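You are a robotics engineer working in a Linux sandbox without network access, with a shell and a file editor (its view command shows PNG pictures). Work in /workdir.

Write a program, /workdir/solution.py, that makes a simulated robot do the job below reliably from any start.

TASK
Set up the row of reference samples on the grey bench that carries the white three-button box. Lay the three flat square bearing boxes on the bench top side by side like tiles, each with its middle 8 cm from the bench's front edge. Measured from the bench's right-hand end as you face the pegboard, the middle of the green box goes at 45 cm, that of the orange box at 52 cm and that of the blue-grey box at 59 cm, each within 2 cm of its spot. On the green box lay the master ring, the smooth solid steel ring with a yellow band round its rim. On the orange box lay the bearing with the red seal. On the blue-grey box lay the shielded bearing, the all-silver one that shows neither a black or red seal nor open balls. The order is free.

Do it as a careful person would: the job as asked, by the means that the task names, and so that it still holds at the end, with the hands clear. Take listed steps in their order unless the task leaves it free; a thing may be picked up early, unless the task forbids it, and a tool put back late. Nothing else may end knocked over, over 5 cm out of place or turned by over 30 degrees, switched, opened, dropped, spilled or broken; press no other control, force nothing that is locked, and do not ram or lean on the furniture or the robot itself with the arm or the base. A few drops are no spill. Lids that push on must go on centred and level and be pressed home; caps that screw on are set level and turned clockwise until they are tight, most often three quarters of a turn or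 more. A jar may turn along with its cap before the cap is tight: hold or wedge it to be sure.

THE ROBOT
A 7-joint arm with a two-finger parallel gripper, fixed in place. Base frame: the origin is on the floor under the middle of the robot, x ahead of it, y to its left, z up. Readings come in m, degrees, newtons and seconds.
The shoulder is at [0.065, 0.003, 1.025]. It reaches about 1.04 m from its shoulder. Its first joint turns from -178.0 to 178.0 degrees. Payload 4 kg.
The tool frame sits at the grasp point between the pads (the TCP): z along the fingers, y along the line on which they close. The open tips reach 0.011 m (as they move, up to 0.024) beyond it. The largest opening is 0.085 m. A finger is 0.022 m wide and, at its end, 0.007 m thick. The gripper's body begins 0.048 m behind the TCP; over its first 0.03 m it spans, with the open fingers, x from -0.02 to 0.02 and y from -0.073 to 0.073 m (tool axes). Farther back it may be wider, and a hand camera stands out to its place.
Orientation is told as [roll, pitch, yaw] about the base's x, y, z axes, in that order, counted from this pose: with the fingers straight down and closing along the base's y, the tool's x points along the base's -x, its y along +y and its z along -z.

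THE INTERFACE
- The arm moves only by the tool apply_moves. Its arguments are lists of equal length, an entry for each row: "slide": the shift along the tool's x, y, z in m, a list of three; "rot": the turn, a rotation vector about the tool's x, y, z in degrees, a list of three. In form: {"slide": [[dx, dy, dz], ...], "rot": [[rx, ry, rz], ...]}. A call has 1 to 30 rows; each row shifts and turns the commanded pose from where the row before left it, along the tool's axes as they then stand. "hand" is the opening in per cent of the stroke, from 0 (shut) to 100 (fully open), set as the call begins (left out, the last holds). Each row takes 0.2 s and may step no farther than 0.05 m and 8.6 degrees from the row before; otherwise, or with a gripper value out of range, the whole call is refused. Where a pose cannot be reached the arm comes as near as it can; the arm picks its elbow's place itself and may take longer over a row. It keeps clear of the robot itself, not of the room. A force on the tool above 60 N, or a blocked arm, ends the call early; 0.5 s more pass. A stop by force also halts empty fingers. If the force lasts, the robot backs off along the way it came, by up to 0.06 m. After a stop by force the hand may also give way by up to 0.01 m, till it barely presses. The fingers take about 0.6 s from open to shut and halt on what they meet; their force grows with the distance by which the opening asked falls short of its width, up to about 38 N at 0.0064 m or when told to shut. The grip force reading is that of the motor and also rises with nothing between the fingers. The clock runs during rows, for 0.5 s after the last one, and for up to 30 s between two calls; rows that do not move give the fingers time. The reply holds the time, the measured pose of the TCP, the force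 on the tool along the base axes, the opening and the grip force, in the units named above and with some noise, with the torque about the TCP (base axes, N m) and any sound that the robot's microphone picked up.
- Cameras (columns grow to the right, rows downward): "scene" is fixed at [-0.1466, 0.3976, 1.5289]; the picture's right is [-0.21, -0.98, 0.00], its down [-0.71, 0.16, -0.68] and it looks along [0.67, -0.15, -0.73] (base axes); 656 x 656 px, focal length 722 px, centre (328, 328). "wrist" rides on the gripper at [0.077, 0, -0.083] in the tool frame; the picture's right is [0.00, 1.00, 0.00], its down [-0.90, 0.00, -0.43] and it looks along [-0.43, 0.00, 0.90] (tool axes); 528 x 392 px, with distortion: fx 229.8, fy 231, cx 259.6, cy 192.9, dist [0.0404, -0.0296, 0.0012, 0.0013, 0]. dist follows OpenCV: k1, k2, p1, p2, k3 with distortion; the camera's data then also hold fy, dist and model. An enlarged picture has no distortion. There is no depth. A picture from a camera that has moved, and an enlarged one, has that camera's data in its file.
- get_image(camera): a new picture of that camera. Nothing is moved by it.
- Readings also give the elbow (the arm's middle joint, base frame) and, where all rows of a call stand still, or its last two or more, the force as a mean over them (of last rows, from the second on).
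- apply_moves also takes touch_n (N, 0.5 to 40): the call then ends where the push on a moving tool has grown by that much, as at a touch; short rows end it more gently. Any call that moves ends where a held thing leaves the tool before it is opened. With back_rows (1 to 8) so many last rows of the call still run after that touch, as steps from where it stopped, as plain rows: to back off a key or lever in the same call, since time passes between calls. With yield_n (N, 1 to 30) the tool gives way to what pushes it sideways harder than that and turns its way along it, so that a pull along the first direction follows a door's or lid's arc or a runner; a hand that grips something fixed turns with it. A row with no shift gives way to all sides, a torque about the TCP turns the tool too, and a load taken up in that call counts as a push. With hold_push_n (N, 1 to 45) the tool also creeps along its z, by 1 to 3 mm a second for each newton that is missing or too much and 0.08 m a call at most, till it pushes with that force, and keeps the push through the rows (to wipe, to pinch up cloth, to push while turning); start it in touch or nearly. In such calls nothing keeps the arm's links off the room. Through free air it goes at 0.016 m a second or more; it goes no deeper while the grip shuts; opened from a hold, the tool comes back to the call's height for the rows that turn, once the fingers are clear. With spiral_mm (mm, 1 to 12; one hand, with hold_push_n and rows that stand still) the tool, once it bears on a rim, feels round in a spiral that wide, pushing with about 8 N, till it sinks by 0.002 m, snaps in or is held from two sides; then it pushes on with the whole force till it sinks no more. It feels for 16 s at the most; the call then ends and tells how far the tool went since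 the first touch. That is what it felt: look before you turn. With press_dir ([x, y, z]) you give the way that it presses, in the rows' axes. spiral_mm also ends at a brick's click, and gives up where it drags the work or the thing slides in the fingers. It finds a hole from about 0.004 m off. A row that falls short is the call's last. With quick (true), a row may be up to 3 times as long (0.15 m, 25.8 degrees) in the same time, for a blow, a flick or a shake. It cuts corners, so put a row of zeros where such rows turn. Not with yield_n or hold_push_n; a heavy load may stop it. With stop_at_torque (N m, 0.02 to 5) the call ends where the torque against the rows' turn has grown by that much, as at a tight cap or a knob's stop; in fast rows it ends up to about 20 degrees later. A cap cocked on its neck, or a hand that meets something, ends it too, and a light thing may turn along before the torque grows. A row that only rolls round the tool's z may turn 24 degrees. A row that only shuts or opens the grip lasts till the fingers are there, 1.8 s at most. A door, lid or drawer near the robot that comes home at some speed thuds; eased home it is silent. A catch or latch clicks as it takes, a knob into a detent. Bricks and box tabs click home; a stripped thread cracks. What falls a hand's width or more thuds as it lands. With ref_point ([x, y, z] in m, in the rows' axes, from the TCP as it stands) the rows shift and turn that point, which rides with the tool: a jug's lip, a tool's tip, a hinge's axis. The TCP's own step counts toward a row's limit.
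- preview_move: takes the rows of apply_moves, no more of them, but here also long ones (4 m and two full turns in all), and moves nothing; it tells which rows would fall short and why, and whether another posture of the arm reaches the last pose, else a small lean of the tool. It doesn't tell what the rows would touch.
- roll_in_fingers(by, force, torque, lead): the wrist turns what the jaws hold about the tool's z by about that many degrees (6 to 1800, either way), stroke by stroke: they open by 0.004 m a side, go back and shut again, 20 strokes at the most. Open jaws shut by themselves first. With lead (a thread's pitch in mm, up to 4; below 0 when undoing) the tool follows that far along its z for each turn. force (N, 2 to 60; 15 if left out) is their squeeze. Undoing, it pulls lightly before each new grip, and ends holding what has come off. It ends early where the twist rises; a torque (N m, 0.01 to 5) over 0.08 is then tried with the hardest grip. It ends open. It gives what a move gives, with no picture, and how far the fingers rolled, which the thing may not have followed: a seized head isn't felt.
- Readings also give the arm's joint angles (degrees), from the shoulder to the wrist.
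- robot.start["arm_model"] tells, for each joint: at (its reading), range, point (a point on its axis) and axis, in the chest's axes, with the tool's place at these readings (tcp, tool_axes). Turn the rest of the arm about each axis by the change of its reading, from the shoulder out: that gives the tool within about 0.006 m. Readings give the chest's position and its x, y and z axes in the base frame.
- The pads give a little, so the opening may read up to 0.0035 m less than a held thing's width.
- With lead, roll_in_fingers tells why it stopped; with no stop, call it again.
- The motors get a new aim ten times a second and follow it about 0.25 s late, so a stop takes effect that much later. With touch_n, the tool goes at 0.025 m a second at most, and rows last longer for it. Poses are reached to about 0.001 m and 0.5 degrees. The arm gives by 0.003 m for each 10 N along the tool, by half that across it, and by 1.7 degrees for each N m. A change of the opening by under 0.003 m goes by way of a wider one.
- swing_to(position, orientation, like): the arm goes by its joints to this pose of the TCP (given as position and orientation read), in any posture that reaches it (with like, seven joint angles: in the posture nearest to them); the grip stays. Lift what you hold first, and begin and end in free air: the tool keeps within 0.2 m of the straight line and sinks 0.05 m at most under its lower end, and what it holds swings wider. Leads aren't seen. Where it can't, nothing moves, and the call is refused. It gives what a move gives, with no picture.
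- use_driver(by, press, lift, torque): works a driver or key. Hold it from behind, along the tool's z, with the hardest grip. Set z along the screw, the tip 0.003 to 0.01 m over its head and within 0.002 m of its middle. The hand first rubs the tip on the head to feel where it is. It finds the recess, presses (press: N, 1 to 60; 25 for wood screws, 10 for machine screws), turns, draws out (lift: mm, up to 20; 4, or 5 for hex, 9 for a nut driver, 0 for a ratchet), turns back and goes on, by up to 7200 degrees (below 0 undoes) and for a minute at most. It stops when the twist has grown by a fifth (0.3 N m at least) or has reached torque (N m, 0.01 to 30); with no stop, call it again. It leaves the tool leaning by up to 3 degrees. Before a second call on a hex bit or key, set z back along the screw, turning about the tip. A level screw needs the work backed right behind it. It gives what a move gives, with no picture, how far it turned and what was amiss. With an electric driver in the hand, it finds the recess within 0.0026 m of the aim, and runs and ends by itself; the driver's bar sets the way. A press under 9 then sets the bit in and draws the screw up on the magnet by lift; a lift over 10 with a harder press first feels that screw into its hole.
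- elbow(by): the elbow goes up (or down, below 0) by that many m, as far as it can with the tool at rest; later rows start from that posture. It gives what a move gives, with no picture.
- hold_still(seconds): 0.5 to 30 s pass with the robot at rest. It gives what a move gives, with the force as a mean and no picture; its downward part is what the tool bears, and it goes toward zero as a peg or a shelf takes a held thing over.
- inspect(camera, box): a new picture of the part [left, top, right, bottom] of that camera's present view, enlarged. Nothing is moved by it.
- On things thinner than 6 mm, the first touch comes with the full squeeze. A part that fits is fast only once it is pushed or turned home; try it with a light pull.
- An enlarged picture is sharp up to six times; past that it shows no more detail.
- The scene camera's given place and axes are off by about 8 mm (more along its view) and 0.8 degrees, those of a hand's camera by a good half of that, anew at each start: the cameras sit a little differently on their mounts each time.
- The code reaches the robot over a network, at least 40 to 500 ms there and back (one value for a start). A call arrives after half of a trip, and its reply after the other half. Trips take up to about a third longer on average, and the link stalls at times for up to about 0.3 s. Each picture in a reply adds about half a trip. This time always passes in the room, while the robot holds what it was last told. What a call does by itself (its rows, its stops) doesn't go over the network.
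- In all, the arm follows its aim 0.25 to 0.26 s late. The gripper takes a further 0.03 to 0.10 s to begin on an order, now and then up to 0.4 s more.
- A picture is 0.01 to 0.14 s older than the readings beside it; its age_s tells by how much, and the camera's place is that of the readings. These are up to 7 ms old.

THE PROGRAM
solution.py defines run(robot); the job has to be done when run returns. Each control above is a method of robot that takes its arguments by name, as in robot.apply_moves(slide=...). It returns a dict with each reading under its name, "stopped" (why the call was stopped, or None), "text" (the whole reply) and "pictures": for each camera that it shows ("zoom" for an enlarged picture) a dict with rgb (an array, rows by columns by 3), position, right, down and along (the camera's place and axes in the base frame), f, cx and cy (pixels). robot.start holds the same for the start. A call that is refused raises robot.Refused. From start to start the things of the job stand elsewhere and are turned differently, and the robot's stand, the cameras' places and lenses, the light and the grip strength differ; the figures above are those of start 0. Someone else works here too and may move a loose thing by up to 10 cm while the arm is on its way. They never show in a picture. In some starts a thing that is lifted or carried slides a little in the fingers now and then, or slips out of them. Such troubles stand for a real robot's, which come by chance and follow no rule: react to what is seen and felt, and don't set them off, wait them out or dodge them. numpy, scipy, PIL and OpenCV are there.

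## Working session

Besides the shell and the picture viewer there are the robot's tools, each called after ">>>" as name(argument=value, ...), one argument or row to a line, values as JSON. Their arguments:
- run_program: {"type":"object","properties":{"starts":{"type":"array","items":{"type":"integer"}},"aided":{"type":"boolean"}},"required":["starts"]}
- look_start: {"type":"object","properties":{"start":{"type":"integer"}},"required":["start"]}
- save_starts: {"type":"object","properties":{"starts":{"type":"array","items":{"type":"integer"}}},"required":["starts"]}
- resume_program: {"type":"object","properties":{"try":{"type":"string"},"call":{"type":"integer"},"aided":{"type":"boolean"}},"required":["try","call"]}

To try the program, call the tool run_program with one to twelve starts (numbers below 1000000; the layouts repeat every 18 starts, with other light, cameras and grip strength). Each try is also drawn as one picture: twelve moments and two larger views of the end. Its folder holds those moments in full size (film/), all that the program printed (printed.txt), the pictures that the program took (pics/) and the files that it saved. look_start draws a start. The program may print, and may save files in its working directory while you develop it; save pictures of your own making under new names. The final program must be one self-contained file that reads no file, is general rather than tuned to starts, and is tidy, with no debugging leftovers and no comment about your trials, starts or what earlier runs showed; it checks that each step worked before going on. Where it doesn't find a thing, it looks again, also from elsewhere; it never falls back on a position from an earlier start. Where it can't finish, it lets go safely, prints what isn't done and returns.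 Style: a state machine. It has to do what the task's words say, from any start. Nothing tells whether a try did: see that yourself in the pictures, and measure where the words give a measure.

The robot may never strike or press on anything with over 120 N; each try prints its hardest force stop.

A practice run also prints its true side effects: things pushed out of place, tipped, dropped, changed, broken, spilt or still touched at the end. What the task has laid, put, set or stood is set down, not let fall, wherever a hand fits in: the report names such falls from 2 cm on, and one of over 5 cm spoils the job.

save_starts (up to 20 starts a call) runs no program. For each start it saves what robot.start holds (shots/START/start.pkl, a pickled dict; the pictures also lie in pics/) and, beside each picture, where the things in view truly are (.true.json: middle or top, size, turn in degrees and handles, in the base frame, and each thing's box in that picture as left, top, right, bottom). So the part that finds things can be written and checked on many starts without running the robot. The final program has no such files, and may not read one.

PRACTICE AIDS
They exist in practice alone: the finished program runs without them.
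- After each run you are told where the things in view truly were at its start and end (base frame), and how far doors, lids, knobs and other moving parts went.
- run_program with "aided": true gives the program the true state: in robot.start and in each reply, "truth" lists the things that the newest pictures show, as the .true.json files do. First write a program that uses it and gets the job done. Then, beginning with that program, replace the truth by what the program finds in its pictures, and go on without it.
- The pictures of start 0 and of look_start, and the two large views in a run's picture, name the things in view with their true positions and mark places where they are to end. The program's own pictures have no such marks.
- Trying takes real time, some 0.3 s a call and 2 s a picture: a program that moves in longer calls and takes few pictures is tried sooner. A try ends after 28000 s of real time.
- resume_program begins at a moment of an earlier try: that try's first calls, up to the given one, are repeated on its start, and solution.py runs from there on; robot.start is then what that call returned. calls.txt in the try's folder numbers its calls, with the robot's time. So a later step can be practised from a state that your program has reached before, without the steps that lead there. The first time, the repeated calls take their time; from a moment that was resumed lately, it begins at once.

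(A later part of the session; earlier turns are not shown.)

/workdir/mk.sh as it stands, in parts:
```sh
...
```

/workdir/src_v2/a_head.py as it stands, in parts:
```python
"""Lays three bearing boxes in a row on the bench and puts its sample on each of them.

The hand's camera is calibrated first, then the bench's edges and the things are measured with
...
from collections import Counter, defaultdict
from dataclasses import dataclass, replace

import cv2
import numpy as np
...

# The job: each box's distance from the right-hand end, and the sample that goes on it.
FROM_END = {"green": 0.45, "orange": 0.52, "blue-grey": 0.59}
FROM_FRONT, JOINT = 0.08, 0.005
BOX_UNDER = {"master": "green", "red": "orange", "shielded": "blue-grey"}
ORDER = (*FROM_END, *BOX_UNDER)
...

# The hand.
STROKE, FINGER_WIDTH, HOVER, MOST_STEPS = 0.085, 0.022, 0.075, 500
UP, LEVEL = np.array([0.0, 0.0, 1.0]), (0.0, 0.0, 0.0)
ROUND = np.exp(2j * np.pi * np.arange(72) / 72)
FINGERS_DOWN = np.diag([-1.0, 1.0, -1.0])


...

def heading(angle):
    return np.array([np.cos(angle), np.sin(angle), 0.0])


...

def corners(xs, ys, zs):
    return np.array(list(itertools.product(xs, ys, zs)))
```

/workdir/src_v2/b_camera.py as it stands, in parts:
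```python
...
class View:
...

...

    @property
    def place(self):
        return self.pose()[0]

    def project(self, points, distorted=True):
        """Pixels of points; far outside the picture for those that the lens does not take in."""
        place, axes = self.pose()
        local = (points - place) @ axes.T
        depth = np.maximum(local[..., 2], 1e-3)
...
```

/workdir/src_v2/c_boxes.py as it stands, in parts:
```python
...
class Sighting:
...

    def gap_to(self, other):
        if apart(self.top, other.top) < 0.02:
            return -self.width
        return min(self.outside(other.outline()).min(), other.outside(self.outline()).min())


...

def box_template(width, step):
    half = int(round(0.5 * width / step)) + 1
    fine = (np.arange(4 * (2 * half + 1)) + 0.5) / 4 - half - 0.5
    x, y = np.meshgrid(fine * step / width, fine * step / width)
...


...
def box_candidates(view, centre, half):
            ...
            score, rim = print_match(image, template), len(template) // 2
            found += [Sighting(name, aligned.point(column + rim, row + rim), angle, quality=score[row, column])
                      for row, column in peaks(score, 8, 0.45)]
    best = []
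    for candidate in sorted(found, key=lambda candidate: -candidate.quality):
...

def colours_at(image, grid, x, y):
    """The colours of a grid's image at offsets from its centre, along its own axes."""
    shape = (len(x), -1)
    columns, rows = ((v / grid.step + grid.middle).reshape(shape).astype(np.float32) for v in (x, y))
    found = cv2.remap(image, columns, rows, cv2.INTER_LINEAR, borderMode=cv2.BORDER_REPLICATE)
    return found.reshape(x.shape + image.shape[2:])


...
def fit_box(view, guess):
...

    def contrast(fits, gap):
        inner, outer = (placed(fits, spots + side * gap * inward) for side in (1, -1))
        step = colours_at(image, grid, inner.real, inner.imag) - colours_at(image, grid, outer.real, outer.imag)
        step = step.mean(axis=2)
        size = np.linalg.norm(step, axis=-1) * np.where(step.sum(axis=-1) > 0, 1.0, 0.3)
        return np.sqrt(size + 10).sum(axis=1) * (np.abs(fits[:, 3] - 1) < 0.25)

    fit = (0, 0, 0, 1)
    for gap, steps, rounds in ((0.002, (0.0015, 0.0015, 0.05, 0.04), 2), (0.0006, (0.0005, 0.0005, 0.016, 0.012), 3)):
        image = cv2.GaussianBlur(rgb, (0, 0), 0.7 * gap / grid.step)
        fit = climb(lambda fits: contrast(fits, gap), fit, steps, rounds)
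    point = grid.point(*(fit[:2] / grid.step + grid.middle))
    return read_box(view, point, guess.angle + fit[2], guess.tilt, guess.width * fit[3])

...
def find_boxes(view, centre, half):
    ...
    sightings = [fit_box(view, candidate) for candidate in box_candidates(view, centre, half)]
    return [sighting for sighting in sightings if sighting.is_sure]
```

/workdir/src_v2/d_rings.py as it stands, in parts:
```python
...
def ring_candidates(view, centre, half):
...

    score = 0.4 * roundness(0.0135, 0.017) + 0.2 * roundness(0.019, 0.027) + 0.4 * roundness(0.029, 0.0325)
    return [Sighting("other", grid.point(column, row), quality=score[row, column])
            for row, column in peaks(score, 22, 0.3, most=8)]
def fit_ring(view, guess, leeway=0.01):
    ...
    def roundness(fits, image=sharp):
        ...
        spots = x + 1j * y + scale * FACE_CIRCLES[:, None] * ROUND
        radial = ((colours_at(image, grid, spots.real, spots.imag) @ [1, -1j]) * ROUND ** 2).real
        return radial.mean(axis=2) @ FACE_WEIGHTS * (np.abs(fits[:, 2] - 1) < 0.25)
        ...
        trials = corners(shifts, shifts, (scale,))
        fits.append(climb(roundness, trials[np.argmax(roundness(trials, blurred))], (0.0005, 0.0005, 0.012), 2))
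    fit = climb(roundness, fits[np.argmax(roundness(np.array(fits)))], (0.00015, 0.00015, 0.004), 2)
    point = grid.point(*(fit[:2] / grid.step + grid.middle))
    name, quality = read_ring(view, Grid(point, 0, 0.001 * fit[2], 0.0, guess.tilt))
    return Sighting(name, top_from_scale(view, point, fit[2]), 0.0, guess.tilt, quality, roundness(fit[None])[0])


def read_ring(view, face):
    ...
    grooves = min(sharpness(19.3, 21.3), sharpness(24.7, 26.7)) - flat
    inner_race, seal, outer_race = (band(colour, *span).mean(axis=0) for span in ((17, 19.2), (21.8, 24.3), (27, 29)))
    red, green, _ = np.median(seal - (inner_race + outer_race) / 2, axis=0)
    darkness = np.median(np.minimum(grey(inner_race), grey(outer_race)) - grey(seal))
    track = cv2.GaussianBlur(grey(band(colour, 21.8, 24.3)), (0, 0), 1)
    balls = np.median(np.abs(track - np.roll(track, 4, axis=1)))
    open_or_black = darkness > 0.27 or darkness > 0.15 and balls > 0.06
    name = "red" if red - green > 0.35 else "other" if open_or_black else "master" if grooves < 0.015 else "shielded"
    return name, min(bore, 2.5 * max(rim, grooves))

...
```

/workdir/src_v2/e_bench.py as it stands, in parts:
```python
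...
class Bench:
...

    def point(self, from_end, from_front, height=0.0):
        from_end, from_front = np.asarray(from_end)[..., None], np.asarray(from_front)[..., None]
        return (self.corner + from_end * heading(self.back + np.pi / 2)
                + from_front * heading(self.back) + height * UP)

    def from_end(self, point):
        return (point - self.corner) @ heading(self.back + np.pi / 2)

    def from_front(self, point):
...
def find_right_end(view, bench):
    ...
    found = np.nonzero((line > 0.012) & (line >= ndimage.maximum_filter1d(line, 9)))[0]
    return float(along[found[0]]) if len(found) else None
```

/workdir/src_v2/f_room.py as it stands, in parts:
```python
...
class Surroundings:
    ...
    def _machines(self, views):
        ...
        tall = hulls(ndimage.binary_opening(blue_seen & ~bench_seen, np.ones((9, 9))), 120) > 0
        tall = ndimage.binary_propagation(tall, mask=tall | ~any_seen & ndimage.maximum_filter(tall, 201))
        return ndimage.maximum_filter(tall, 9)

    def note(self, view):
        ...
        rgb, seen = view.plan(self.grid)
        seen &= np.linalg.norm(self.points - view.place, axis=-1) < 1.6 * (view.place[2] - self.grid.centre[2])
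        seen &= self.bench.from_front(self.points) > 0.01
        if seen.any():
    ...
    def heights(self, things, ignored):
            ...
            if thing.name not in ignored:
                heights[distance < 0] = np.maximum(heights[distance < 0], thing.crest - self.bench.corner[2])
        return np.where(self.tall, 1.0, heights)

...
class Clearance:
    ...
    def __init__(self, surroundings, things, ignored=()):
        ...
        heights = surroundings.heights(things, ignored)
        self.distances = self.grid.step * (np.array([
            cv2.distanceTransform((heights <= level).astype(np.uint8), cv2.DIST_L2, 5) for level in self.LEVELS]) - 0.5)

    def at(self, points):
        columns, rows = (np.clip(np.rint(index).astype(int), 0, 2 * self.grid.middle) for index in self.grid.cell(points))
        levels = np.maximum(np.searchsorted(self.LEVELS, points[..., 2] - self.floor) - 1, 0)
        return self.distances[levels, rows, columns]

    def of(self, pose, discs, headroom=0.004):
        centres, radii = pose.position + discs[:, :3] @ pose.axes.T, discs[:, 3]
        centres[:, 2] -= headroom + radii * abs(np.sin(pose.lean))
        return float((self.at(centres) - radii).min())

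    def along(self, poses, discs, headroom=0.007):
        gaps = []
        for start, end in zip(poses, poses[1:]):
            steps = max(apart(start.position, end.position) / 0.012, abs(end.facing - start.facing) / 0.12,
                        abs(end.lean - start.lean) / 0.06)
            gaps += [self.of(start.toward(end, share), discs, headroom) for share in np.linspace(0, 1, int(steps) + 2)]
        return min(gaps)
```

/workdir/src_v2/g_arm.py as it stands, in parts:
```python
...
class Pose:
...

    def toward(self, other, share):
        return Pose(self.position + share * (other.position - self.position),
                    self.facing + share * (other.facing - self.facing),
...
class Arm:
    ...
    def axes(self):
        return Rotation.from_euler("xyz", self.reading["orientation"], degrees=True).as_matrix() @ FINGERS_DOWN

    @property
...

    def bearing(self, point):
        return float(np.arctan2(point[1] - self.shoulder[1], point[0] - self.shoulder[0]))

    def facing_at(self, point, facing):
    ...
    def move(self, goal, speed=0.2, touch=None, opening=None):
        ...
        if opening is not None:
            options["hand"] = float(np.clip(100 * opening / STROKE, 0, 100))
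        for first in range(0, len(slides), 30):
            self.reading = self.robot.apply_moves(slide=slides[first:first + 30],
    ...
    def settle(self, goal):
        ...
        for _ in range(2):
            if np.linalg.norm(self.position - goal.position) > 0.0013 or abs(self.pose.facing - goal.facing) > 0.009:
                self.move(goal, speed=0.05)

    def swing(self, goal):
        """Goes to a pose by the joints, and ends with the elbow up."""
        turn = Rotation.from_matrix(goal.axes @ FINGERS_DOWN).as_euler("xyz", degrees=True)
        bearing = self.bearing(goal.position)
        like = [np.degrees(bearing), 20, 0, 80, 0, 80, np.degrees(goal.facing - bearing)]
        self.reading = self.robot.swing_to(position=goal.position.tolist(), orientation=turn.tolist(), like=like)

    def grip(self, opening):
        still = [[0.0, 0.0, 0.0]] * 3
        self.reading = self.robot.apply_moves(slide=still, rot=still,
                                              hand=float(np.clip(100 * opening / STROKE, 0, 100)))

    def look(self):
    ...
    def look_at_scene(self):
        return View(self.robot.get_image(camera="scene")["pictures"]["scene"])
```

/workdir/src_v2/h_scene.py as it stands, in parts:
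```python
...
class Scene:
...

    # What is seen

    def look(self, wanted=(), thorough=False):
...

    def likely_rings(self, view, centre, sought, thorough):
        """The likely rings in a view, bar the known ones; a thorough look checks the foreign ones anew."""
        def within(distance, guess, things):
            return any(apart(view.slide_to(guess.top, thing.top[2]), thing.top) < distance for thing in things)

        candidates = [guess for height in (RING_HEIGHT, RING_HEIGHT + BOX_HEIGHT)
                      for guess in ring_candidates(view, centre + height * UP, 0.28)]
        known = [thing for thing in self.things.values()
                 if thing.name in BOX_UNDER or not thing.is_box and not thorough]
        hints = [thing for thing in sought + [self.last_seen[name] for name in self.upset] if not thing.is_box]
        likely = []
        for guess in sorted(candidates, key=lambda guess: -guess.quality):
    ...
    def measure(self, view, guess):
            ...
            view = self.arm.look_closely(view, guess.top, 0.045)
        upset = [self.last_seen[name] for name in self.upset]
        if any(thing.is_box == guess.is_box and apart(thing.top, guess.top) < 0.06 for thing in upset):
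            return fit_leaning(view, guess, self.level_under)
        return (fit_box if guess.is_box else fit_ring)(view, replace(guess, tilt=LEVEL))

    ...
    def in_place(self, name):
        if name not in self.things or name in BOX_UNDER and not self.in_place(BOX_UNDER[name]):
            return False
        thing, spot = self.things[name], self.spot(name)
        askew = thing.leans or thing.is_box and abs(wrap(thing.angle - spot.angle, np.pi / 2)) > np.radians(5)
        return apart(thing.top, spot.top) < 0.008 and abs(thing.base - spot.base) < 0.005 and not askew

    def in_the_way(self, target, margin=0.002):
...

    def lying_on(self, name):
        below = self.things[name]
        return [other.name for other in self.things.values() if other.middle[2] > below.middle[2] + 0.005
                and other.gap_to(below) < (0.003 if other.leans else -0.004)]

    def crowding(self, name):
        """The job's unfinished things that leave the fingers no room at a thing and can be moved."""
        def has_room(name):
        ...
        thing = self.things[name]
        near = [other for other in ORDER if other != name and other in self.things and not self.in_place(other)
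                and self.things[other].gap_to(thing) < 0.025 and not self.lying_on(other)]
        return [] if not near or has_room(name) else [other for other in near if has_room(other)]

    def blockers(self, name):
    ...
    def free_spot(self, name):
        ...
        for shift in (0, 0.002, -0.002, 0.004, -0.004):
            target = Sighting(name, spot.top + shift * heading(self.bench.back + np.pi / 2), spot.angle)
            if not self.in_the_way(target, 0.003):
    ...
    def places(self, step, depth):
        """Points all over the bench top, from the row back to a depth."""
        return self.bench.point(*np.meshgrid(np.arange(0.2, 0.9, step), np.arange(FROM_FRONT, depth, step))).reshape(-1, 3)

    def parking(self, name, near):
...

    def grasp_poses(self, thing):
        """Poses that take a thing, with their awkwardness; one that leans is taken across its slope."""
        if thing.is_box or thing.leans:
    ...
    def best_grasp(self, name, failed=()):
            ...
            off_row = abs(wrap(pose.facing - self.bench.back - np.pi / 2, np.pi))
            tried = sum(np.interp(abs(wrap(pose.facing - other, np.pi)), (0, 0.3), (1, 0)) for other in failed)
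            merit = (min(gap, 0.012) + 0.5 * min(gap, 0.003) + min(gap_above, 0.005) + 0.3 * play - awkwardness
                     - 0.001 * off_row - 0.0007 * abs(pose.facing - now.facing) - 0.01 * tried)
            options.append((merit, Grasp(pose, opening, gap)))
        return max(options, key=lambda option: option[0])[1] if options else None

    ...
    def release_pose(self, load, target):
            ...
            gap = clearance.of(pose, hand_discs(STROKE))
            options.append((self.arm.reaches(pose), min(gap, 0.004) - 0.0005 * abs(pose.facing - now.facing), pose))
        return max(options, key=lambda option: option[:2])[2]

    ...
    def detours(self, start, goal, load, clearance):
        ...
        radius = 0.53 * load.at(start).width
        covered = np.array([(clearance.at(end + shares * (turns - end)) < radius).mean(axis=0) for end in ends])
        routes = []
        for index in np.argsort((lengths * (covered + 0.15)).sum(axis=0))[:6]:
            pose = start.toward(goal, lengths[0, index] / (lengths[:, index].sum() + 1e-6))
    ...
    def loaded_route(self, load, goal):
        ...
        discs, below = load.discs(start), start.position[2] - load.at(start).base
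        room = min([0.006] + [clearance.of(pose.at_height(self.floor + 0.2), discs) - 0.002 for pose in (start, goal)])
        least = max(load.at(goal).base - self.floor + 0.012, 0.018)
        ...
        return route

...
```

```bash
cd /workdir && cat > tidy1.py <<'E'
from ed import sub, between
sub('src/a_head.py',
('''"""Lays three bearing boxes in a row on the bench and puts its sample on each of them.
''','''"""Lays three bearing boxes in a row on the bench and puts a reference sample on each of them.
'''),
('''# The job: each box's distance from the right-hand end, and the sample that goes on it.
FROM_END = {"green": 0.45, "orange": 0.52, "blue-grey": 0.59}
FROM_FRONT, JOINT = 0.08, 0.005
''','''# The job: where each box goes, the least gap between two of them, and the box for each sample.
FROM_END = {"green": 0.45, "orange": 0.52, "blue-grey": 0.59}
FROM_FRONT = 0.08
JOINT = 0.005
'''),
('''# The hand.
STROKE, FINGER_WIDTH, HOVER, MOST_STEPS = 0.085, 0.022, 0.075, 500
UP, LEVEL = np.array([0.0, 0.0, 1.0]), (0.0, 0.0, 0.0)
ROUND = np.exp(2j * np.pi * np.arange(72) / 72)
FINGERS_DOWN = np.diag([-1.0, 1.0, -1.0])
''','''# The hand, and how high above a grasp it waits and looks.
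STROKE, FINGER_WIDTH = 0.085, 0.022
HOVER = 0.075

UP = np.array([0.0, 0.0, 1.0])
LEVEL = (0.0, 0.0, 0.0)
ROUND = np.exp(2j * np.pi * np.arange(72) / 72)
FINGERS_DOWN = np.diag([-1.0, 1.0, -1.0])
'''),
('''def corners(xs, ys, zs):
''','''def corners(xs, ys, zs):
    """All points with one of the given values for each coordinate."""
'''),
('''def heading(angle):
''','''def heading(angle):
    """The level unit vector at an angle from the base's x."""
'''),
)
sub('src/c_boxes.py',
('''            found += [Sighting(name, aligned.point(column + rim, row + rim), angle, quality=score[row, column])
                      for row, column in peaks(score, 8, 0.45)]
''','''            for row, column in peaks(score, 8, 0.45):
                top = aligned.point(column + rim, row + rim)
                found.append(Sighting(name, top, angle, quality=score[row, column]))
'''),
('''    def contrast(fits, gap):
        inner, outer = (placed(fits, spots + side * gap * inward) for side in (1, -1))
        step = colours_at(image, grid, inner.real, inner.imag) - colours_at(image, grid, outer.real, outer.imag)
        step = step.mean(axis=2)
''','''    def contrast(fits, image, gap):
        inner, outer = (colours_at(image, grid, placed(fits, spots + side * gap * inward))
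                        for side in (1, -1))
        step = (inner - outer).mean(axis=2)
'''),
('''    fit = (0, 0, 0, 1)
    for gap, steps, rounds in ((0.002, (0.0015, 0.0015, 0.05, 0.04), 2), (0.0006, (0.0005, 0.0005, 0.016, 0.012), 3)):
        image = cv2.GaussianBlur(rgb, (0, 0), 0.7 * gap / grid.step)
        fit = climb(lambda fits: contrast(fits, gap), fit, steps, rounds)
''','''    fit = (0, 0, 0, 1)
    for gap, steps, rounds in ((0.002, (0.0015, 0.0015, 0.05, 0.04), 2),
                               (0.0006, (0.0005, 0.0005, 0.016, 0.012), 3)):
        image = cv2.GaussianBlur(rgb, (0, 0), 0.7 * gap / grid.step)
        fit = climb(partial(contrast, image=image, gap=gap), fit, steps, rounds)
'''),
('''def colours_at(image, grid, x, y):
    """The colours of a grid's image at offsets from its centre, along its own axes."""
    shape = (len(x), -1)
    columns, rows = ((v / grid.step + grid.middle).reshape(shape).astype(np.float32) for v in (x, y))
    found = cv2.remap(image, columns, rows, cv2.INTER_LINEAR, borderMode=cv2.BORDER_REPLICATE)
    return found.reshape(x.shape + image.shape[2:])
''','''def colours_at(image, grid, offsets):
    """The colours of a grid's image at complex offsets from its centre, along its own axes."""
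    columns, rows = ((part / grid.step + grid.middle).reshape(len(offsets), -1).astype(np.float32)
                     for part in (offsets.real, offsets.imag))
    found = cv2.remap(image, columns, rows, cv2.INTER_LINEAR, borderMode=cv2.BORDER_REPLICATE)
    return found.reshape(offsets.shape + image.shape[2:])
'''),
('''    def gap_to(self, other):
''','''    def gap_to(self, other):
        """The gap between two outlines, seen from above; below zero where they overlap."""
'''),
('''def box_template(width, step):
''','''def box_template(width, step):
    """The whiteness of a box's top on a raster."""
'''),
)
sub('src/a_head.py',('''from dataclasses import dataclass, replace
''','''from dataclasses import dataclass, replace
from functools import partial
'''))
sub('src/d_rings.py',
('''    score = 0.4 * roundness(0.0135, 0.017) + 0.2 * roundness(0.019, 0.027) + 0.4 * roundness(0.029, 0.0325)
''','''    bore, seal, rim = roundness(0.0135, 0.017), roundness(0.019, 0.027), roundness(0.029, 0.0325)
    score = 0.4 * bore + 0.2 * seal + 0.4 * rim
'''),
('colours_at(image, grid, spots.real, spots.imag)','colours_at(image, grid, spots)'),
('''        fits.append(climb(roundness, trials[np.argmax(roundness(trials, blurred))], (0.0005, 0.0005, 0.012), 2))
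''','''        rough = trials[np.argmax(roundness(trials, blurred))]
        fits.append(climb(roundness, rough, (0.0005, 0.0005, 0.012), 2))
'''),
('''    return Sighting(name, top_from_scale(view, point, fit[2]), 0.0, guess.tilt, quality, roundness(fit[None])[0])
''','''    top = top_from_scale(view, point, fit[2])
    return Sighting(name, top, 0.0, guess.tilt, quality, roundness(fit[None])[0])
'''),
('''    inner_race, seal, outer_race = (band(colour, *span).mean(axis=0) for span in ((17, 19.2), (21.8, 24.3), (27, 29)))
''','''    inner_race, seal, outer_race = (band(colour, *span).mean(axis=0)
                                    for span in ((17, 19.2), (21.8, 24.3), (27, 29)))
'''),
('''    open_or_black = darkness > 0.27 or darkness > 0.15 and balls > 0.06
    name = "red" if red - green > 0.35 else "other" if open_or_black else "master" if grooves < 0.015 else "shielded"
    return name''','''    if red - green > 0.35:
        name = "red"
    elif darkness > 0.27 or (darkness > 0.15 and balls > 0.06):
        name = "other"
    else:
        name = "master" if grooves < 0.015 else "shielded"
    return name'''),
)
sub('src/e_bench.py',
('''    def from_end(self, point):
        return (point - self.corner) @ heading(self.back + np.pi / 2)
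''','''    def from_end(self, point):
        return (point - self.corner) @ self.left
'''),
('''    def point(self, from_end, from_front, height=0.0):
        from_end, from_front = np.asarray(from_end)[..., None], np.asarray(from_front)[..., None]
        return (self.corner + from_end * heading(self.back + np.pi / 2)
                + from_front * heading(self.back) + height * UP)
''','''    @property
    def left(self):
        return heading(self.back + np.pi / 2)

    def point(self, from_end, from_front, height=0.0):
        from_end, from_front = np.asarray(from_end)[..., None], np.asarray(from_front)[..., None]
        return self.corner + from_end * self.left + from_front * heading(self.back) + height * UP
'''),
)
sub('src/f_room.py',
('''        seen &= np.linalg.norm(self.points - view.place, axis=-1) < 1.6 * (view.place[2] - self.grid.centre[2])
''','''        height = view.place[2] - self.grid.centre[2]
        seen &= np.linalg.norm(self.points - view.place, axis=-1) < 1.6 * height
'''),
('''        tall = ndimage.binary_propagation(tall, mask=tall | ~any_seen & ndimage.maximum_filter(tall, 201))
        return ndimage.maximum_filter(tall, 9)
''','''        unseen_beside = ~any_seen & ndimage.maximum_filter(tall, 201)
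        return ndimage.maximum_filter(ndimage.binary_propagation(tall, mask=tall | unseen_beside), 9)
'''),
('''                heights[distance < 0] = np.maximum(heights[distance < 0], thing.crest - self.bench.corner[2])
''','''                heights = np.maximum(heights, (distance < 0) * (thing.crest - self.bench.corner[2]))
'''),
('''        self.distances = self.grid.step * (np.array([
            cv2.distanceTransform((heights <= level).astype(np.uint8), cv2.DIST_L2, 5) for level in self.LEVELS]) - 0.5)

    def at(self, points):
        columns, rows = (np.clip(np.rint(index).astype(int), 0, 2 * self.grid.middle) for index in self.grid.cell(points))
''','''        cells = [cv2.distanceTransform((heights <= level).astype(np.uint8), cv2.DIST_L2, 5)
                 for level in self.LEVELS]
        self.distances = self.grid.step * (np.array(cells) - 0.5)

    def at(self, points):
        """The level distance from each point to the nearest obstacle."""
        columns, rows = np.clip(np.rint(self.grid.cell(points)).astype(int), 0, 2 * self.grid.middle)
'''),
('''    def of(self, pose, discs, headroom=0.004):
''','''    def of(self, pose, discs, headroom=0.004):
        """The least gap at a pose."""
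'''),
('''    def along(self, poses, discs, headroom=0.007):
''','''    def along(self, poses, discs, headroom=0.007):
        """The least gap on the way through some poses."""
'''),
('''            gaps += [self.of(start.toward(end, share), discs, headroom) for share in np.linspace(0, 1, int(steps) + 2)]
''','''            gaps += [self.of(start.toward(end, share), discs, headroom)
                     for share in np.linspace(0, 1, int(steps) + 2)]
'''),
)
sub('src/g_arm.py',
('''        return Rotation.from_euler("xyz", self.reading["orientation"], degrees=True).as_matrix() @ FINGERS_DOWN
''','''        turn = Rotation.from_euler("xyz", self.reading["orientation"], degrees=True)
        return turn.as_matrix() @ FINGERS_DOWN
'''),
('''            if np.linalg.norm(self.position - goal.position) > 0.0013 or abs(self.pose.facing - goal.facing) > 0.009:
''','''            if not self.pose.is_near(goal, 0.0013, 0.009):
'''),
('''    def toward(self, other, share):
''','''    def is_near(self, other, distance, angle):
        return (np.linalg.norm(self.position - other.position) < distance
                and abs(self.facing - other.facing) < angle)

    def toward(self, other, share):
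'''),
('''        self.reading = self.robot.swing_to(position=goal.position.tolist(), orientation=turn.tolist(), like=like)
''','''        try:
            self.reading = self.robot.swing_to(position=goal.position.tolist(),
                                               orientation=turn.tolist(), like=like)
        except self.robot.Refused:
            self.move(goal)
'''),
('''        """Goes to a pose by the joints, and ends with the elbow up."""
''','''        """Goes to a pose by the joints, to end with the elbow up; straight if that is refused."""
'''),
('''            options["hand"] = float(np.clip(100 * opening / STROKE, 0, 100))
''','''            options["hand"] = self._per_cent(opening)
'''),
('''        self.reading = self.robot.apply_moves(slide=still, rot=still,
                                              hand=float(np.clip(100 * opening / STROKE, 0, 100)))
''','''        self.reading = self.robot.apply_moves(slide=still, rot=still, hand=self._per_cent(opening))
'''),
('''        return View(self.robot.get_image(camera="scene")["pictures"]["scene"])
''','''        return View(self.robot.get_image(camera="scene")["pictures"]["scene"])

    @staticmethod
    def _per_cent(opening):
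        return float(np.clip(100 * opening / STROKE, 0, 100))
'''),
('''    def bearing(self, point):
''','''    def bearing(self, point):
        """The heading from the shoulder to a point."""
'''),
)
sub('src/h_scene.py',
('''        """The likely rings in a view, bar the known ones; a thorough look checks the foreign ones anew."""
''','''        """The likely rings in a view, bar the known ones; a thorough look checks foreign ones anew."""
'''),
('''            return any(apart(view.slide_to(guess.top, thing.top[2]), thing.top) < distance for thing in things)
''','''            return any(apart(view.slide_to(guess.top, thing.top[2]), thing.top) < distance
                       for thing in things)
'''),
('''                 if thing.name in BOX_UNDER or not thing.is_box and not thorough]
        hints = [thing for thing in sought + [self.last_seen[name] for name in self.upset] if not thing.is_box]
''','''                 if thing.name in BOX_UNDER or not (thing.is_box or thorough)]
        hints = [thing for thing in sought + self.upset_things() if not thing.is_box]
'''),
('''        upset = [self.last_seen[name] for name in self.upset]
        if any(thing.is_box == guess.is_box and apart(thing.top, guess.top) < 0.06 for thing in upset):
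''','''        if any(thing.is_box == guess.is_box and apart(thing.top, guess.top) < 0.06
               for thing in self.upset_things()):
'''),
('''    # What is seen
''','''    def upset_things(self):
        return [self.last_seen[name] for name in self.upset]

    # What is seen
'''),
('''        if name not in self.things or name in BOX_UNDER and not self.in_place(BOX_UNDER[name]):
''','''        if name not in self.things or (name in BOX_UNDER and not self.in_place(BOX_UNDER[name])):
'''),
('''        askew = thing.leans or thing.is_box and abs(wrap(thing.angle - spot.angle, np.pi / 2)) > np.radians(5)
        return apart(thing.top, spot.top) < 0.008 and abs(thing.base - spot.base) < 0.005 and not askew
''','''        askew = thing.is_box and abs(wrap(thing.angle - spot.angle, np.pi / 2)) > np.radians(5)
        return (apart(thing.top, spot.top) < 0.008 and abs(thing.base - spot.base) < 0.005
                and not askew and not thing.leans)
'''),
('''        near = [other for other in ORDER if other != name and other in self.things and not self.in_place(other)
                and self.things[other].gap_to(thing) < 0.025 and not self.lying_on(other)]
''','''        near = [other for other in ORDER if other != name and other in self.things
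                and self.things[other].gap_to(thing) < 0.025
                and not self.in_place(other) and not self.lying_on(other)]
'''),
('''spot.top + shift * heading(self.bench.back + np.pi / 2), spot.angle)''','''spot.top + shift * self.bench.left, spot.angle)'''),
('''        return self.bench.point(*np.meshgrid(np.arange(0.2, 0.9, step), np.arange(FROM_FRONT, depth, step))).reshape(-1, 3)
''','''        from_end, from_front = np.meshgrid(np.arange(0.2, 0.9, step), np.arange(FROM_FRONT, depth, step))
        return self.bench.point(from_end.ravel(), from_front.ravel())
'''),
('''            tried = sum(np.interp(abs(wrap(pose.facing - other, np.pi)), (0, 0.3), (1, 0)) for other in failed)
            merit = (min(gap, 0.012) + 0.5 * min(gap, 0.003) + min(gap_above, 0.005) + 0.3 * play - awkwardness
                     - 0.001 * off_row - 0.0007 * abs(pose.facing - now.facing) - 0.01 * tried)
            options.append((merit, Grasp(pose, opening, gap)))
''','''            tried = sum(max(1 - abs(wrap(pose.facing - other, np.pi)) / 0.3, 0) for other in failed)
            room = min(gap, 0.012) + 0.5 * min(gap, 0.003) + min(gap_above, 0.005) + 0.3 * play
            cost = awkwardness + 0.001 * off_row + 0.0007 * abs(pose.facing - now.facing) + 0.01 * tried
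            options.append((room - cost, Grasp(pose, opening, gap)))
'''),
('''            options.append((self.arm.reaches(pose), min(gap, 0.004) - 0.0005 * abs(pose.facing - now.facing), pose))
''','''            merit = min(gap, 0.004) - 0.0005 * abs(pose.facing - now.facing)
            options.append((self.arm.reaches(pose), merit, pose))
'''),
('''        covered = np.array([(clearance.at(end + shares * (turns - end)) < radius).mean(axis=0) for end in ends])
''','''        covered = np.array([(clearance.at(end + shares * (turns - end)) < radius).mean(axis=0)
                            for end in ends])
'''),
('''        room = min([0.006] + [clearance.of(pose.at_height(self.floor + 0.2), discs) - 0.002 for pose in (start, goal)])
''','''        room = min(0.006, *(clearance.of(self.aloft(pose), discs) - 0.002 for pose in (start, goal)))
'''),
('''        for lifts in (np.arange(least, 0.0485, 0.002), *np.arange(max(least, 0.05), 0.11, 0.01)[:, None]):
            for route, lift in itertools.product(routes, lifts):
                route = [pose.at_height(self.floor + lift + below) for pose in route]
                if clearance.along(route, discs) >= room:
                    return route
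        return route
''','''        low = itertools.product(routes, np.arange(least, 0.0485, 0.002))
        high = ((route, lift) for lift in np.arange(max(least, 0.05), 0.11, 0.01) for route in routes)
        for route, lift in itertools.chain(low, high):
            lifted = [pose.at_height(self.floor + lift + below) for pose in route]
            if clearance.along(lifted, discs) >= room:
                break
        return lifted
'''),
('''    def grasp_poses(self, thing):
''','''    def aloft(self, pose):
        """The pose at a height at which only the machines are in the way."""
        return pose.at_height(self.floor + 0.2)

    def grasp_poses(self, thing):
'''),
('''            if np.linalg.norm(pose.position - now.position) < 0.001 and abs(pose.facing - now.facing) < 0.01:
                continue
            aloft = [end.at_height(self.floor + 0.2) for end in (now, pose)]
            tight = apart(now.position, pose.position) > 0.002 and clearance.along(aloft, hand_discs(STROKE)) < 0.015
            stopped = arm.move(pose, speed, touch=10 if tight else None, opening=opening if pose is not route[0] else None)
''','''            if now.is_near(pose, 0.001, 0.01):
                continue
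            tight = (apart(now.position, pose.position) > 0.002
                     and clearance.along([self.aloft(now), self.aloft(pose)], hand_discs(STROKE)) < 0.015)
            stopped = arm.move(pose, speed, touch=10 if tight else None,
                               opening=None if pose is route[0] else opening)
'''),
('''        """Rises to a route and follows it, by touch where it passes close to a machine."""
''','''        """Rises to a route and follows it, by touch close to a machine; tells why it stopped, or None."""
'''),
)
E
python tidy1.py && cat > src/i_job.py <<'E'
# ------------------------------------------------------------------------------ state machine

class Stuck(Exception):
    """The job cannot go on."""


class Job:
    """The state machine. Each state is a method that does one step and returns the next state.

    Measuring:  orient -> overview -> survey -> feel -> find_end -> plan
    Choosing:   plan -> search | approach | check_row
    Moving:     approach -> pick -> draw_out -> carry -> set_down -> release -> plan
    Mishaps:    pick -> missed -> plan;  draw_out | carry | set_down -> recover -> release | plan
    Ending:     check_row -> plan | None
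    """
    MOST_STEPS, MOST_TRIES = 500, 10

    def __init__(self, robot):
        self.arm = Arm(robot)
        self.views, self.centre, self.scene = [], None, None
        self.name = self.target = self.grasp = self.load = None
        self.tries, self.failed, self.given_up = Counter(), defaultdict(list), set()
        self.vantages = None

    def run(self):
        state = self.orient
        for _ in range(self.MOST_STEPS):
            state = state()
            if state is None:
                return
        raise Stuck("too many steps")

    # States: measuring the bench

    def orient(self):
        """Finds roughly where the boxes are; looks again with the hand raised and turned."""
        arm = self.arm
        start = arm.pose
        for turn in (0, 0, 1.2, -1.2):
            for view in (arm.look_at_scene(), arm.look()):
                centres = [view.slide_to(view.place + view.given_axes[2], z)
                           for z in np.arange(0.65, 0.96, 0.075)]
                boxes = max((find_boxes(view, centre, 0.4) for centre in centres), key=len)
                if boxes:
                    self.centre = ground_between(boxes)
                    return self.overview
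            arm.swing(Pose(start.position + 0.1 * UP, arm.bearing(start.position) + turn))
        raise Stuck("no box is to be seen")

    def overview(self):
        """Looks from high above for the bench's front edge and for what is tall."""
        arm, height = self.arm, self.centre[2] + 0.34
        bearing = arm.bearing(self.centre)
        above = at_height(self.centre, height) - 0.04 * heading(bearing)
        if arm.position[2] < height:
            arm.move(arm.pose.at_height(height))
        for side, turn in ((0, 0), (0.08, 1.4), (-0.07, -1.3), (-0.02, -2.2)):
            pose = arm.within_reach(Pose(above + side * heading(bearing + np.pi / 2), bearing + turn))
            if not self.views:
                arm.swing(pose)
            elif arm.move(pose, opening=STROKE):
                raise Stuck("the hand met something above the bench")
            self.views.append(arm.look())
        self.calibrate(0.0015)
        boxes = self.boxes_in(self.views)
        self.centre = ground_between(boxes)
        self.map_bench(boxes)
        return self.survey

    def survey(self):
        """Looks from closer by, and calibrates the hand's camera on all views."""
        scene, bench = self.scene, self.scene.bench
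        for shift, facing in ((0.03, -np.pi / 2), (-0.05, 0), (-0.1, np.pi / 2)):
            self.travel(scene.vantage(bench.point(bench.from_end(self.centre) + shift, 0.24), facing, 0.17))
            self.views.append(self.arm.look())
        self.calibrate(0.001)
        return self.feel

    def feel(self):
        """Touches a bare place of the bench, and brings the camera's heights in line with it."""
        arm, scene, close_views = self.arm, self.scene, self.views[-3:]
        boxes = self.boxes_in(close_views)
        seen = ground_between(boxes)[2]
        self.travel(scene.vantage(scene.hub, 0, 0.15))
        place = find_bare_place(arm.look(), scene.bench, at_height(scene.hub, seen))
        above = Pose(place + 0.07 * UP, arm.facing_at(place, scene.bench.back))
        arm.move(above.at_height(arm.position[2]), opening=0.0)
        arm.move(above, 0.1)
        if not arm.move(above.at_height(seen - 0.016), 0.01, touch=3):
            raise Stuck("the bench top is not where it was seen")
        felt = arm.position[2] - tip_reach(0.0)
        arm.move(above.at_height(felt + 0.1), 0.1)
        self.centre[2] = felt
        arm.mount[:3] -= (seen - felt + 0.001) * close_views[-1].given_axes @ UP
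        self.map_bench(boxes)
        for view in close_views:
            for box in find_boxes(view, self.centre + BOX_HEIGHT * UP, 0.3):
                self.scene.note(view, box)
        return self.find_end

    def find_end(self):
        """Follows the front edge to the right until two views agree on where the bench ends."""
        arm, bench = self.arm, self.scene.bench
        along, ends = bench.from_end(self.scene.hub) - 0.25, []
        for _ in range(8):
            position = bench.point(along, 0.1, 0.17)
            self.travel(arm.within_reach(Pose(position, arm.facing_at(position, bench.back))))
            end = find_right_end(arm.look(), bench)
            if end is None:
                along -= 0.08
            elif any(abs(end - other) < 0.006 for other in ends):
                bench.corner = bench.point(end, 0.0)
                return self.plan
            else:
                along = end + (0.16 if len(ends) % 2 else 0.12)
                ends.append(end)
        raise Stuck("the bench's right-hand end is not to be seen")

    # States: choosing what to do

    def plan(self):
        """Picks the next thing and where it goes: to its spot, or out of another thing's way."""
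        scene = self.scene
        todo = [name for name in ORDER
                if not scene.in_place(name) and not self.given_up & {name, BOX_UNDER.get(name)}]
        if not todo:
            return self.check_row
        missing = [name for name in todo if name not in scene.things]
        covering = [name for name in scene.stray_on_top() if name not in self.given_up]
        if missing and not (covering and set(missing) <= set(BOXES)):
            self.name = missing[0]
            return self.search
        self.vantages = None
        for name in sorted(todo, key=lambda name: name not in scene.upset):
            if name not in missing and (name in BOXES or scene.in_place(BOX_UNDER[name])):
                self.name, self.target = name, scene.free_spot(name)
                if self.target is not None and not scene.lying_on(name) and not scene.crowding(name):
                    return self.approach
        first = (missing or todo)[0]
        blockers = covering if missing else scene.blockers(first)
        blockers = [name for name in blockers if name not in self.given_up]
        if not blockers:
            self.given_up.add(first)
            return self.plan
        self.name = blockers[0]
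        self.target = scene.parking(self.name, scene.things[self.name].top)
        return self.approach

    def search(self):
        """Looks for a thing from one more place: first where it was last, then all over the bench."""
        scene = self.scene
        if self.vantages is None:
            self.vantages = []
            if self.name in scene.last_seen:
                scene.upset.add(self.name)
                self.vantages += [(scene.last_seen[self.name].top, facing)
                                  for facing in (0, np.pi / 2, -np.pi / 2)]
            for from_front, facing in ((0.26, 0), (0.2, -np.pi / 2), (0.3, np.pi / 2), (0.1, -2.4)):
                self.vantages += [(scene.bench.point(from_end, from_front), facing)
                                  for from_end in (0.4, 0.66, 0.2, 0.92)]
        if not self.vantages:
            self.given_up.add(self.name)
            return self.plan
        point, facing = self.vantages.pop(0)
        self.travel(scene.vantage(point, facing, 0.17))
        scene.look(thorough=len(self.vantages) < 12)
        return self.plan

    # States: moving one thing

    def approach(self):
        """Hovers over the thing and checks that it still lies where the grasp expects it."""
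        scene, name = self.scene, self.name
        self.tries[name] += 1
        grasp = scene.best_grasp(name, self.failed[name])
        if grasp is None or self.tries[name] > self.MOST_TRIES:
            self.given_up.add(name)
            return self.plan
        if not self.travel(grasp.pose.raised(HOVER), grasp.opening):
            self.failed[name].append(grasp.pose.facing)
            return self.plan
        if not scene.is_still_there(name, 0.012) or scene.lying_on(name):
            return self.plan
        self.grasp = scene.best_grasp(name, self.failed[name])
        return self.plan if self.grasp is None else self.pick

    def pick(self):
        """Lowers the open fingers by touch, shuts them, and checks what they hold."""
        arm, scene, thing = self.arm, self.scene, self.scene.things[self.name]
        pose, opening = self.grasp.pose, self.grasp.opening
        above = pose.raised(HOVER)
        if not self.travel(above, opening):
            return self.plan
        if abs(arm.width - opening) > 0.002:
            arm.grip(opening)
        arm.settle(above)
        if arm.move(pose, 0.05, touch=4):
            pose = pose.at_height(arm.position[2] + tip_reach(thing.width) - tip_reach(opening) + 0.001)
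        if pose.position[2] - tip_reach(thing.width) > thing.top[2] - 0.004:
            return self.missed
        arm.settle(pose)
        arm.grip(0.0)
        if -0.005 < arm.width - thing.width < 0.003:
            self.load = Load.between(arm.pose, thing)
            self.look_at_load()
            if apart(self.load.at(arm.pose).top, thing.top) < 0.008:
                del scene.things[self.name]
                scene.upset.discard(self.name)
                self.failed[self.name].clear()
                return self.draw_out
        self.load = None
        arm.grip(opening)
        return self.missed

    def draw_out(self):
        """Slides a load that lies against a machine into the open before it is lifted."""
        shift, pose = self.scene.way_out(self.load), self.arm.pose
        if shift is not None:
            self.arm.move(pose.at(pose.position + shift + 0.002 * UP), 0.025, touch=8)
        return self.carry if self.holding() else self.recover

    def carry(self):
        """Brings the load above its target. A sample halts short of its box to see that it is there."""
        scene, name = self.scene, self.name
        pose = scene.release_pose(self.load, self.target)
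        if self.target.base > scene.floor + 0.01:
            if not self.carry_to(pose.at(pose.position + 0.1 * heading(scene.bench.back))):
                return self.recover
            view = self.arm.look()
            for box in find_boxes(view, at_height(self.target.top, self.target.base), 0.14):
                scene.note(view, box)
            target = scene.free_spot(name) if scene.in_place(BOX_UNDER[name]) else None
            self.target = target or scene.parking(name, self.arm.position)
            pose = scene.release_pose(self.load, self.target)
        return self.set_down if self.carry_to(pose) else self.recover

    def set_down(self):
        """Lines the load up and lowers it until it is borne; if that comes too soon, it is parked."""
        arm, scene = self.arm, self.scene
        self.look_at_load()
        pose = scene.release_pose(self.load, self.target)
        above = pose.at_height(arm.position[2])
        arm.move(above, 0.05)
        arm.settle(above)
        if self.holding():
            self.lower_load(pose)
        if not self.holding():
            return self.recover
        if arm.position[2] > pose.position[2] + 0.008 and self.name not in scene.upset:
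            scene.upset.add(self.name)
            arm.move(above, 0.05)
            self.target = scene.parking(self.name, arm.position)
            return self.carry
        return self.release

    def release(self):
        """Lets go, rises, and looks at how the thing lies."""
        arm, thing = self.arm, self.load.at(self.arm.pose)
        arm.grip(min(thing.width + 0.016, STROKE))
        self.load = None
        self.scene.put(thing)
        arm.move(arm.pose.raised(HOVER), 0.08)
        self.scene.look([thing.name])
        return self.plan

    # States: mishaps and the end

    def missed(self):
        """Rises after a grasp that failed, and sees whether the thing or the grasp was at fault."""
        arm, pose = self.arm, self.grasp.pose
        arm.move(arm.pose.at_height(pose.position[2] + HOVER), 0.08)
        self.scene.upset.add(self.name)
        if self.scene.is_still_there(self.name, 0.01):
            self.failed[self.name].append(pose.facing)
        return self.plan

    def recover(self):
        """After a stop on the way: sets the load down where it is, or looks for it if it is gone."""
        arm, scene = self.arm, self.scene
        scene.upset.add(self.name)
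        if arm.width > 0.003:
            self.lower_load(arm.pose)
            return self.release
        scene.last_seen[self.name], self.load = self.load.at(arm.pose), None
        arm.move(arm.pose.at_height(scene.floor + 0.13), 0.08)
        arm.grip(STROKE)
        scene.look()
        return self.plan

    def check_row(self):
        """Looks at the whole row once more from where the hand is to stay."""
        scene = self.scene
        laid = [name for name in ORDER if scene.in_place(name)]
        self.travel(scene.vantage(scene.bench.point(FROM_END["orange"], FROM_FRONT), 0, 0.17))
        scene.look([name for name in laid if not scene.lying_on(name)])
        return None if all(scene.in_place(name) for name in laid) else self.plan

    # Steps that the states share

    def boxes_in(self, views):
        boxes = [box for view in views for box in find_boxes(view, self.centre + BOX_HEIGHT * UP, 0.3)]
        if not boxes:
            raise Stuck("no box is to be seen")
        return boxes

    def calibrate(self, step):
        """Sets the mount of the hand's camera, if enough features of the views agree on it."""
        mount, agreeing = calibrate_mount(self.views, Grid(self.centre + 0.01 * UP, 0.3, step))
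        if agreeing > 25:
            self.arm.mount[:] = mount

    def map_bench(self, boxes):
        bench = find_front_edge(self.views, Grid(self.centre, 0.5, 0.0015), [box.top for box in boxes])
        if bench is None:
            raise Stuck("the bench's front edge is not to be seen")
        self.scene = Scene(self.arm, bench, self.centre, self.views)

    def travel(self, pose, opening=STROKE):
        """Takes the empty hand to a pose, or backs off if it meets something; tells if it got there."""
        route = self.scene.empty_route(pose)
        if not self.scene.follow(route, 0.18, opening):
            return True
        now = self.arm.pose
        self.arm.move(now.toward(now.at(at_height(self.scene.hub, route[0].position[2])), 0.2), 0.05)
        return False

    def carry_to(self, pose):
        """Carries the load low to above a pose; tells if it got there."""
        for _ in range(2):
            stopped = self.scene.follow(self.scene.loaded_route(self.load, pose), 0.1)
            if not stopped or not self.holding():
                break
        return not stopped and self.holding()

    def holding(self):
        return self.arm.width > self.load.at(self.arm.pose).width - 0.008

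    def look_at_load(self):
        """Measures anew how the load sits in the fingers."""
        view, pose = self.arm.look(), self.arm.pose
        expected = self.load.at(pose)
        if expected.is_box:
            boxes = [fit_box(view, replace(guess, tilt=expected.tilt))
                     for guess in box_candidates(view, expected.top, 0.04)]
            found = [box for box in boxes if box.is_sure and box.name == expected.name]
        else:
            ring = fit_ring(self.arm.look_closely(view, expected.top, 0.05), expected, leeway=0.02)
            found = [replace(ring, name=expected.name)] if ring.quality > 0.6 * RING_QUALITY else []
        found = [thing for thing in found
                 if apart(thing.top, expected.top) < 0.04 and abs(thing.base - expected.base) < 0.014]
        if found:
            self.load = Load.between(pose, max(found, key=lambda thing: thing.quality))

    def lower_load(self, pose):
        """Lowers the load slowly through a pose until it is borne, at the latest by the bench."""
        way_down = self.load.at(pose).base - self.scene.floor + 0.006
        self.arm.move(pose.raised(-way_down), 0.01, touch=3)

    def let_go(self):
        """Sets down what the hand holds and takes the hand clear."""
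        arm = self.arm
        if self.load is not None:
            self.lower_load(arm.pose)
            arm.grip(STROKE)
        if self.scene is not None:
            arm.move(arm.pose.at_height(max(arm.position[2], self.scene.floor + 0.12)), 0.08)

    def undone(self):
        return [f"the {name} box" if name in BOXES else f"the {name} sample" for name in ORDER
                if self.scene is None or not self.scene.in_place(name)]


def run(robot):
    job = Job(robot)
    try:
        job.run()
    except Exception as trouble:  # Whatever ends the job, the hand must not be left holding a thing.
        print(f"Stopped: {trouble!r}")
        job.let_go()
    undone = job.undone()
    print("Not in place: " + ", ".join(undone) if undone else "The row of samples is set up.")
E
cat > tidy2.py <<'E'
from ed import sub
sub('src/c_boxes.py',
('''    return [sighting for sighting in sightings if sighting.is_sure]
''','''    return [sighting for sighting in sightings if sighting.is_sure]


def ground_between(boxes):
    """The point between some boxes on the surface that they lie on."""
    return at_height(np.mean([box.top for box in boxes], axis=0), np.median([box.base for box in boxes]))
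'''))
sub('src/e_bench.py',
('''    return float(along[found[0]]) if len(found) else None
''','''    return float(along[found[0]]) if len(found) else None


def find_bare_place(view, bench, near):
    """The plainest place on the bench's front strip, at the height of a point and not far from it."""
    strip = Grid(at_height(bench.point(bench.from_end(near), 0.06), near[2]), 0.14, 0.002, bench.back)
    rgb, seen = view.plan(strip)
    busy = ndimage.maximum_filter(np.abs(slopes(rgb, 1.5)) + ~seen, 31)
    return strip.point(strip.middle, np.argmin(busy[:, strip.middle]))
'''))
sub('src/h_scene.py',
('''    def likely_rings(self''','''    def is_still_there(self, name, distance):
        """Looks for a thing, and tells if it lies within a distance of where it was."""
        before = self.things[name].top
        self.look([name])
        return name in self.things and apart(self.things[name].top, before) < distance

    def likely_rings(self'''),
('''    def crowding(self, name):
''','''    def stray_on_top(self):
        """The samples that lie on something without being in place, and so may hide a box."""
        return [name for name in BOX_UNDER if name in self.things and not self.in_place(name)
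                and self.things[name].middle[2] > self.floor + 0.014]

    def crowding(self, name):
'''),
('''    def lying_on(self, name):
''','''    def lying_on(self, name):
        """The names of the things that lie or lean on a thing."""
'''),
)
E
python tidy2.py && ./mk.sh final && awk 'length>110 {print FILENAME":"FNR": "length}' src/*.py; awk 'length>105' solution.py | wc -l; tail -c 200 src/b_camera.py | cat -A | tail -4; grep -n -B3 "^# -----" solution.py | cut -c1-60
```

```text
1666 solution.py
15
        mount = least_squares(residuals, mount, x_scale=spread, args=(scale,)).x$
    return mount, int((np.abs(misses(mount)) < 0.0015).sum())$
$
$
76-    return np.array(list(itertools.product(xs, ys, zs)))
77-
78-
79:# -------------------------------------------------------
--
245-    return mount, int((np.abs(misses(mount)) < 0.0015).s
246-
247-
248:# ------------------------------------------------------
--
460-    return at_height(np.mean([box.top for box in boxes],
461-
462-
463:# ------------------------------------------------------
--
576-    return best if best.leans and merit(best) > 1.02 * m
577-
578-
579:# ------------------------------------------------------
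--
658-    return strip.point(strip.middle, np.argmin(busy[:, s
659-
660-
661:# ------------------------------------------------------
--
774-        return min(gaps)
775-
776-
777:# ------------------------------------------------------
--
926-        return float(np.clip(100 * opening / STROKE, 0, 
927-
928-
929:# ------------------------------------------------------
--
1283-        return None
1284-
1285-
1286:# -----------------------------------------------------
```

```bash
cd /workdir && cat mkh.sh mkh2.sh hooks.py hooks2.py; ls runs; grep -l "master=" runs/*/solution.py 2>/dev/null | head; for r in runs/01[0-4]*; do echo $r $(grep -h "^_HARD\|^_PUT\|^_DROP" $r/*.py 2>/dev/null); done
```

```text
#!/bin/bash
cd /workdir; ./mk.sh; python - "$1" <<'P'
import sys
open('solution.py','a').write(open('hooks.py').read().replace('%s',sys.argv[1]))
P
#!/bin/bash
cd /workdir; ./mk.sh; python - "$1" <<'P'
import sys
open('solution.py','a').write(open('hooks2.py').read().replace('%s',sys.argv[1]))
P


# ---- practice-only: let things go where they land on an edge
_HOOK=dict(%s)
_carry=Job.carry
def _hcarry(s):
    h=_HOOK.pop(s.name,None)
    if h is None: return _carry(s)
    sc=s.scene;b=sc.bench
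    kind,dist,ang=h
    if kind=='ring':
        c=[t for t in sc.things.values() if t.name not in BOXES and t.base<sc.floor+.005]
        base=min(c,key=lambda t:b.from_front(t.top))
    else: base=sc.things[kind]
    th=s.load.at(s.arm.pose)
    p=base.top+dist*heading(b.back+np.radians(ang))
    tg=Sighting(s.name,at_height(p,base.top[2]+th.height),b.back)
    pose=sc.release_pose(s.load,tg)
    _log('HOOK',s.name,h,base.name)
    if not s.carry_to(pose): return s.recover
    s.arm.grip(STROKE); s.arm.move(s.arm.pose.at_height(s.arm.position[2]+.03),.1); s.arm.grip(0)
    return s.recover
Job.carry=_hcarry


# ---- practice-only: first put things in hard places
_HOOK=dict(%s)
_gp=Scene.grasp_poses
def _hgp(s,th):
    h=_HOOK.get(th.name)
    for p,a in _gp(s,th):
        if h is None or h[3] is None or (abs(np.degrees(p.lean)-h[3])<1 and abs(wrap(p.facing-s.bench.back+np.pi/2))<.1): yield p,a
Scene.grasp_poses=_hgp
_carry=Job.carry
def _hcarry(s):
    h=_HOOK.pop(s.name,None)
    if h is None: return _carry(s)
    sc=s.scene;b=sc.bench
    th=s.load.at(s.arm.pose)
    tg=Sighting(s.name,b.point(h[0],h[1],th.height),b.back)
    now=s.arm.pose
    pose=Pose(tg.top,s.arm.facing_at(tg.top,b.back-np.pi/2+np.radians(h[2])),s.load.lean);pose=pose.at(tg.top-pose.axes@s.load.offset)
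    _log('HOOK',s.name,h)
    pre=pose.at(pose.position+.04*heading(pose.facing))
    if not s.carry_to(pre): return s.recover
    s.arm.move(pre.raised(.003),.03,touch=4);s.arm.move(pose.raised(.003),.02,touch=4);s.lower_load()
    s.arm.grip(min(th.width+.016,STROKE));s.load=None
    s.arm.move(s.arm.pose.raised(HOVER),.05,touch=8)
    s.travel(sc.vantage(sc.hub,0,.17));sc.last_seen[s.name]=th;s.tries.clear()
    return s.plan
Job.carry=_hcarry
002_start0
003_start12
004_start0
004_start10
004_start13
004_start15
004_start17
004_start2
004_start4
004_start7
005_start0
005_start12
006_start1
006_start10
006_start17
006_start2
006_start3
006_start4
006_start5
006_start6
007_start11
007_start13
007_start14
007_start15
007_start16
007_start7
007_start8
007_start9
008_start0
008_start13
009_start0
009_start13
010_start16
010_start2
011_start21
011_start28
012_start28
013_start28
014_start0
014_start27
015_start101
015_start102
015_start103
015_start104
015_start105
015_start106
015_start107
015_start108
015_start109
015_start110
runs/008_start0/solution.py
runs/008_start13/solution.py
runs/009_start0/solution.py
runs/009_start13/solution.py
runs/010_start16/solution.py
runs/010_start2/solution.py
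runs/011_start21/solution.py
runs/011_start28/solution.py
runs/014_start0/solution.py
runs/014_start27/solution.py
runs/010_start16
runs/010_start2
runs/011_start21
runs/011_start28
runs/012_start28
runs/013_start28
runs/014_start0
runs/014_start27
```

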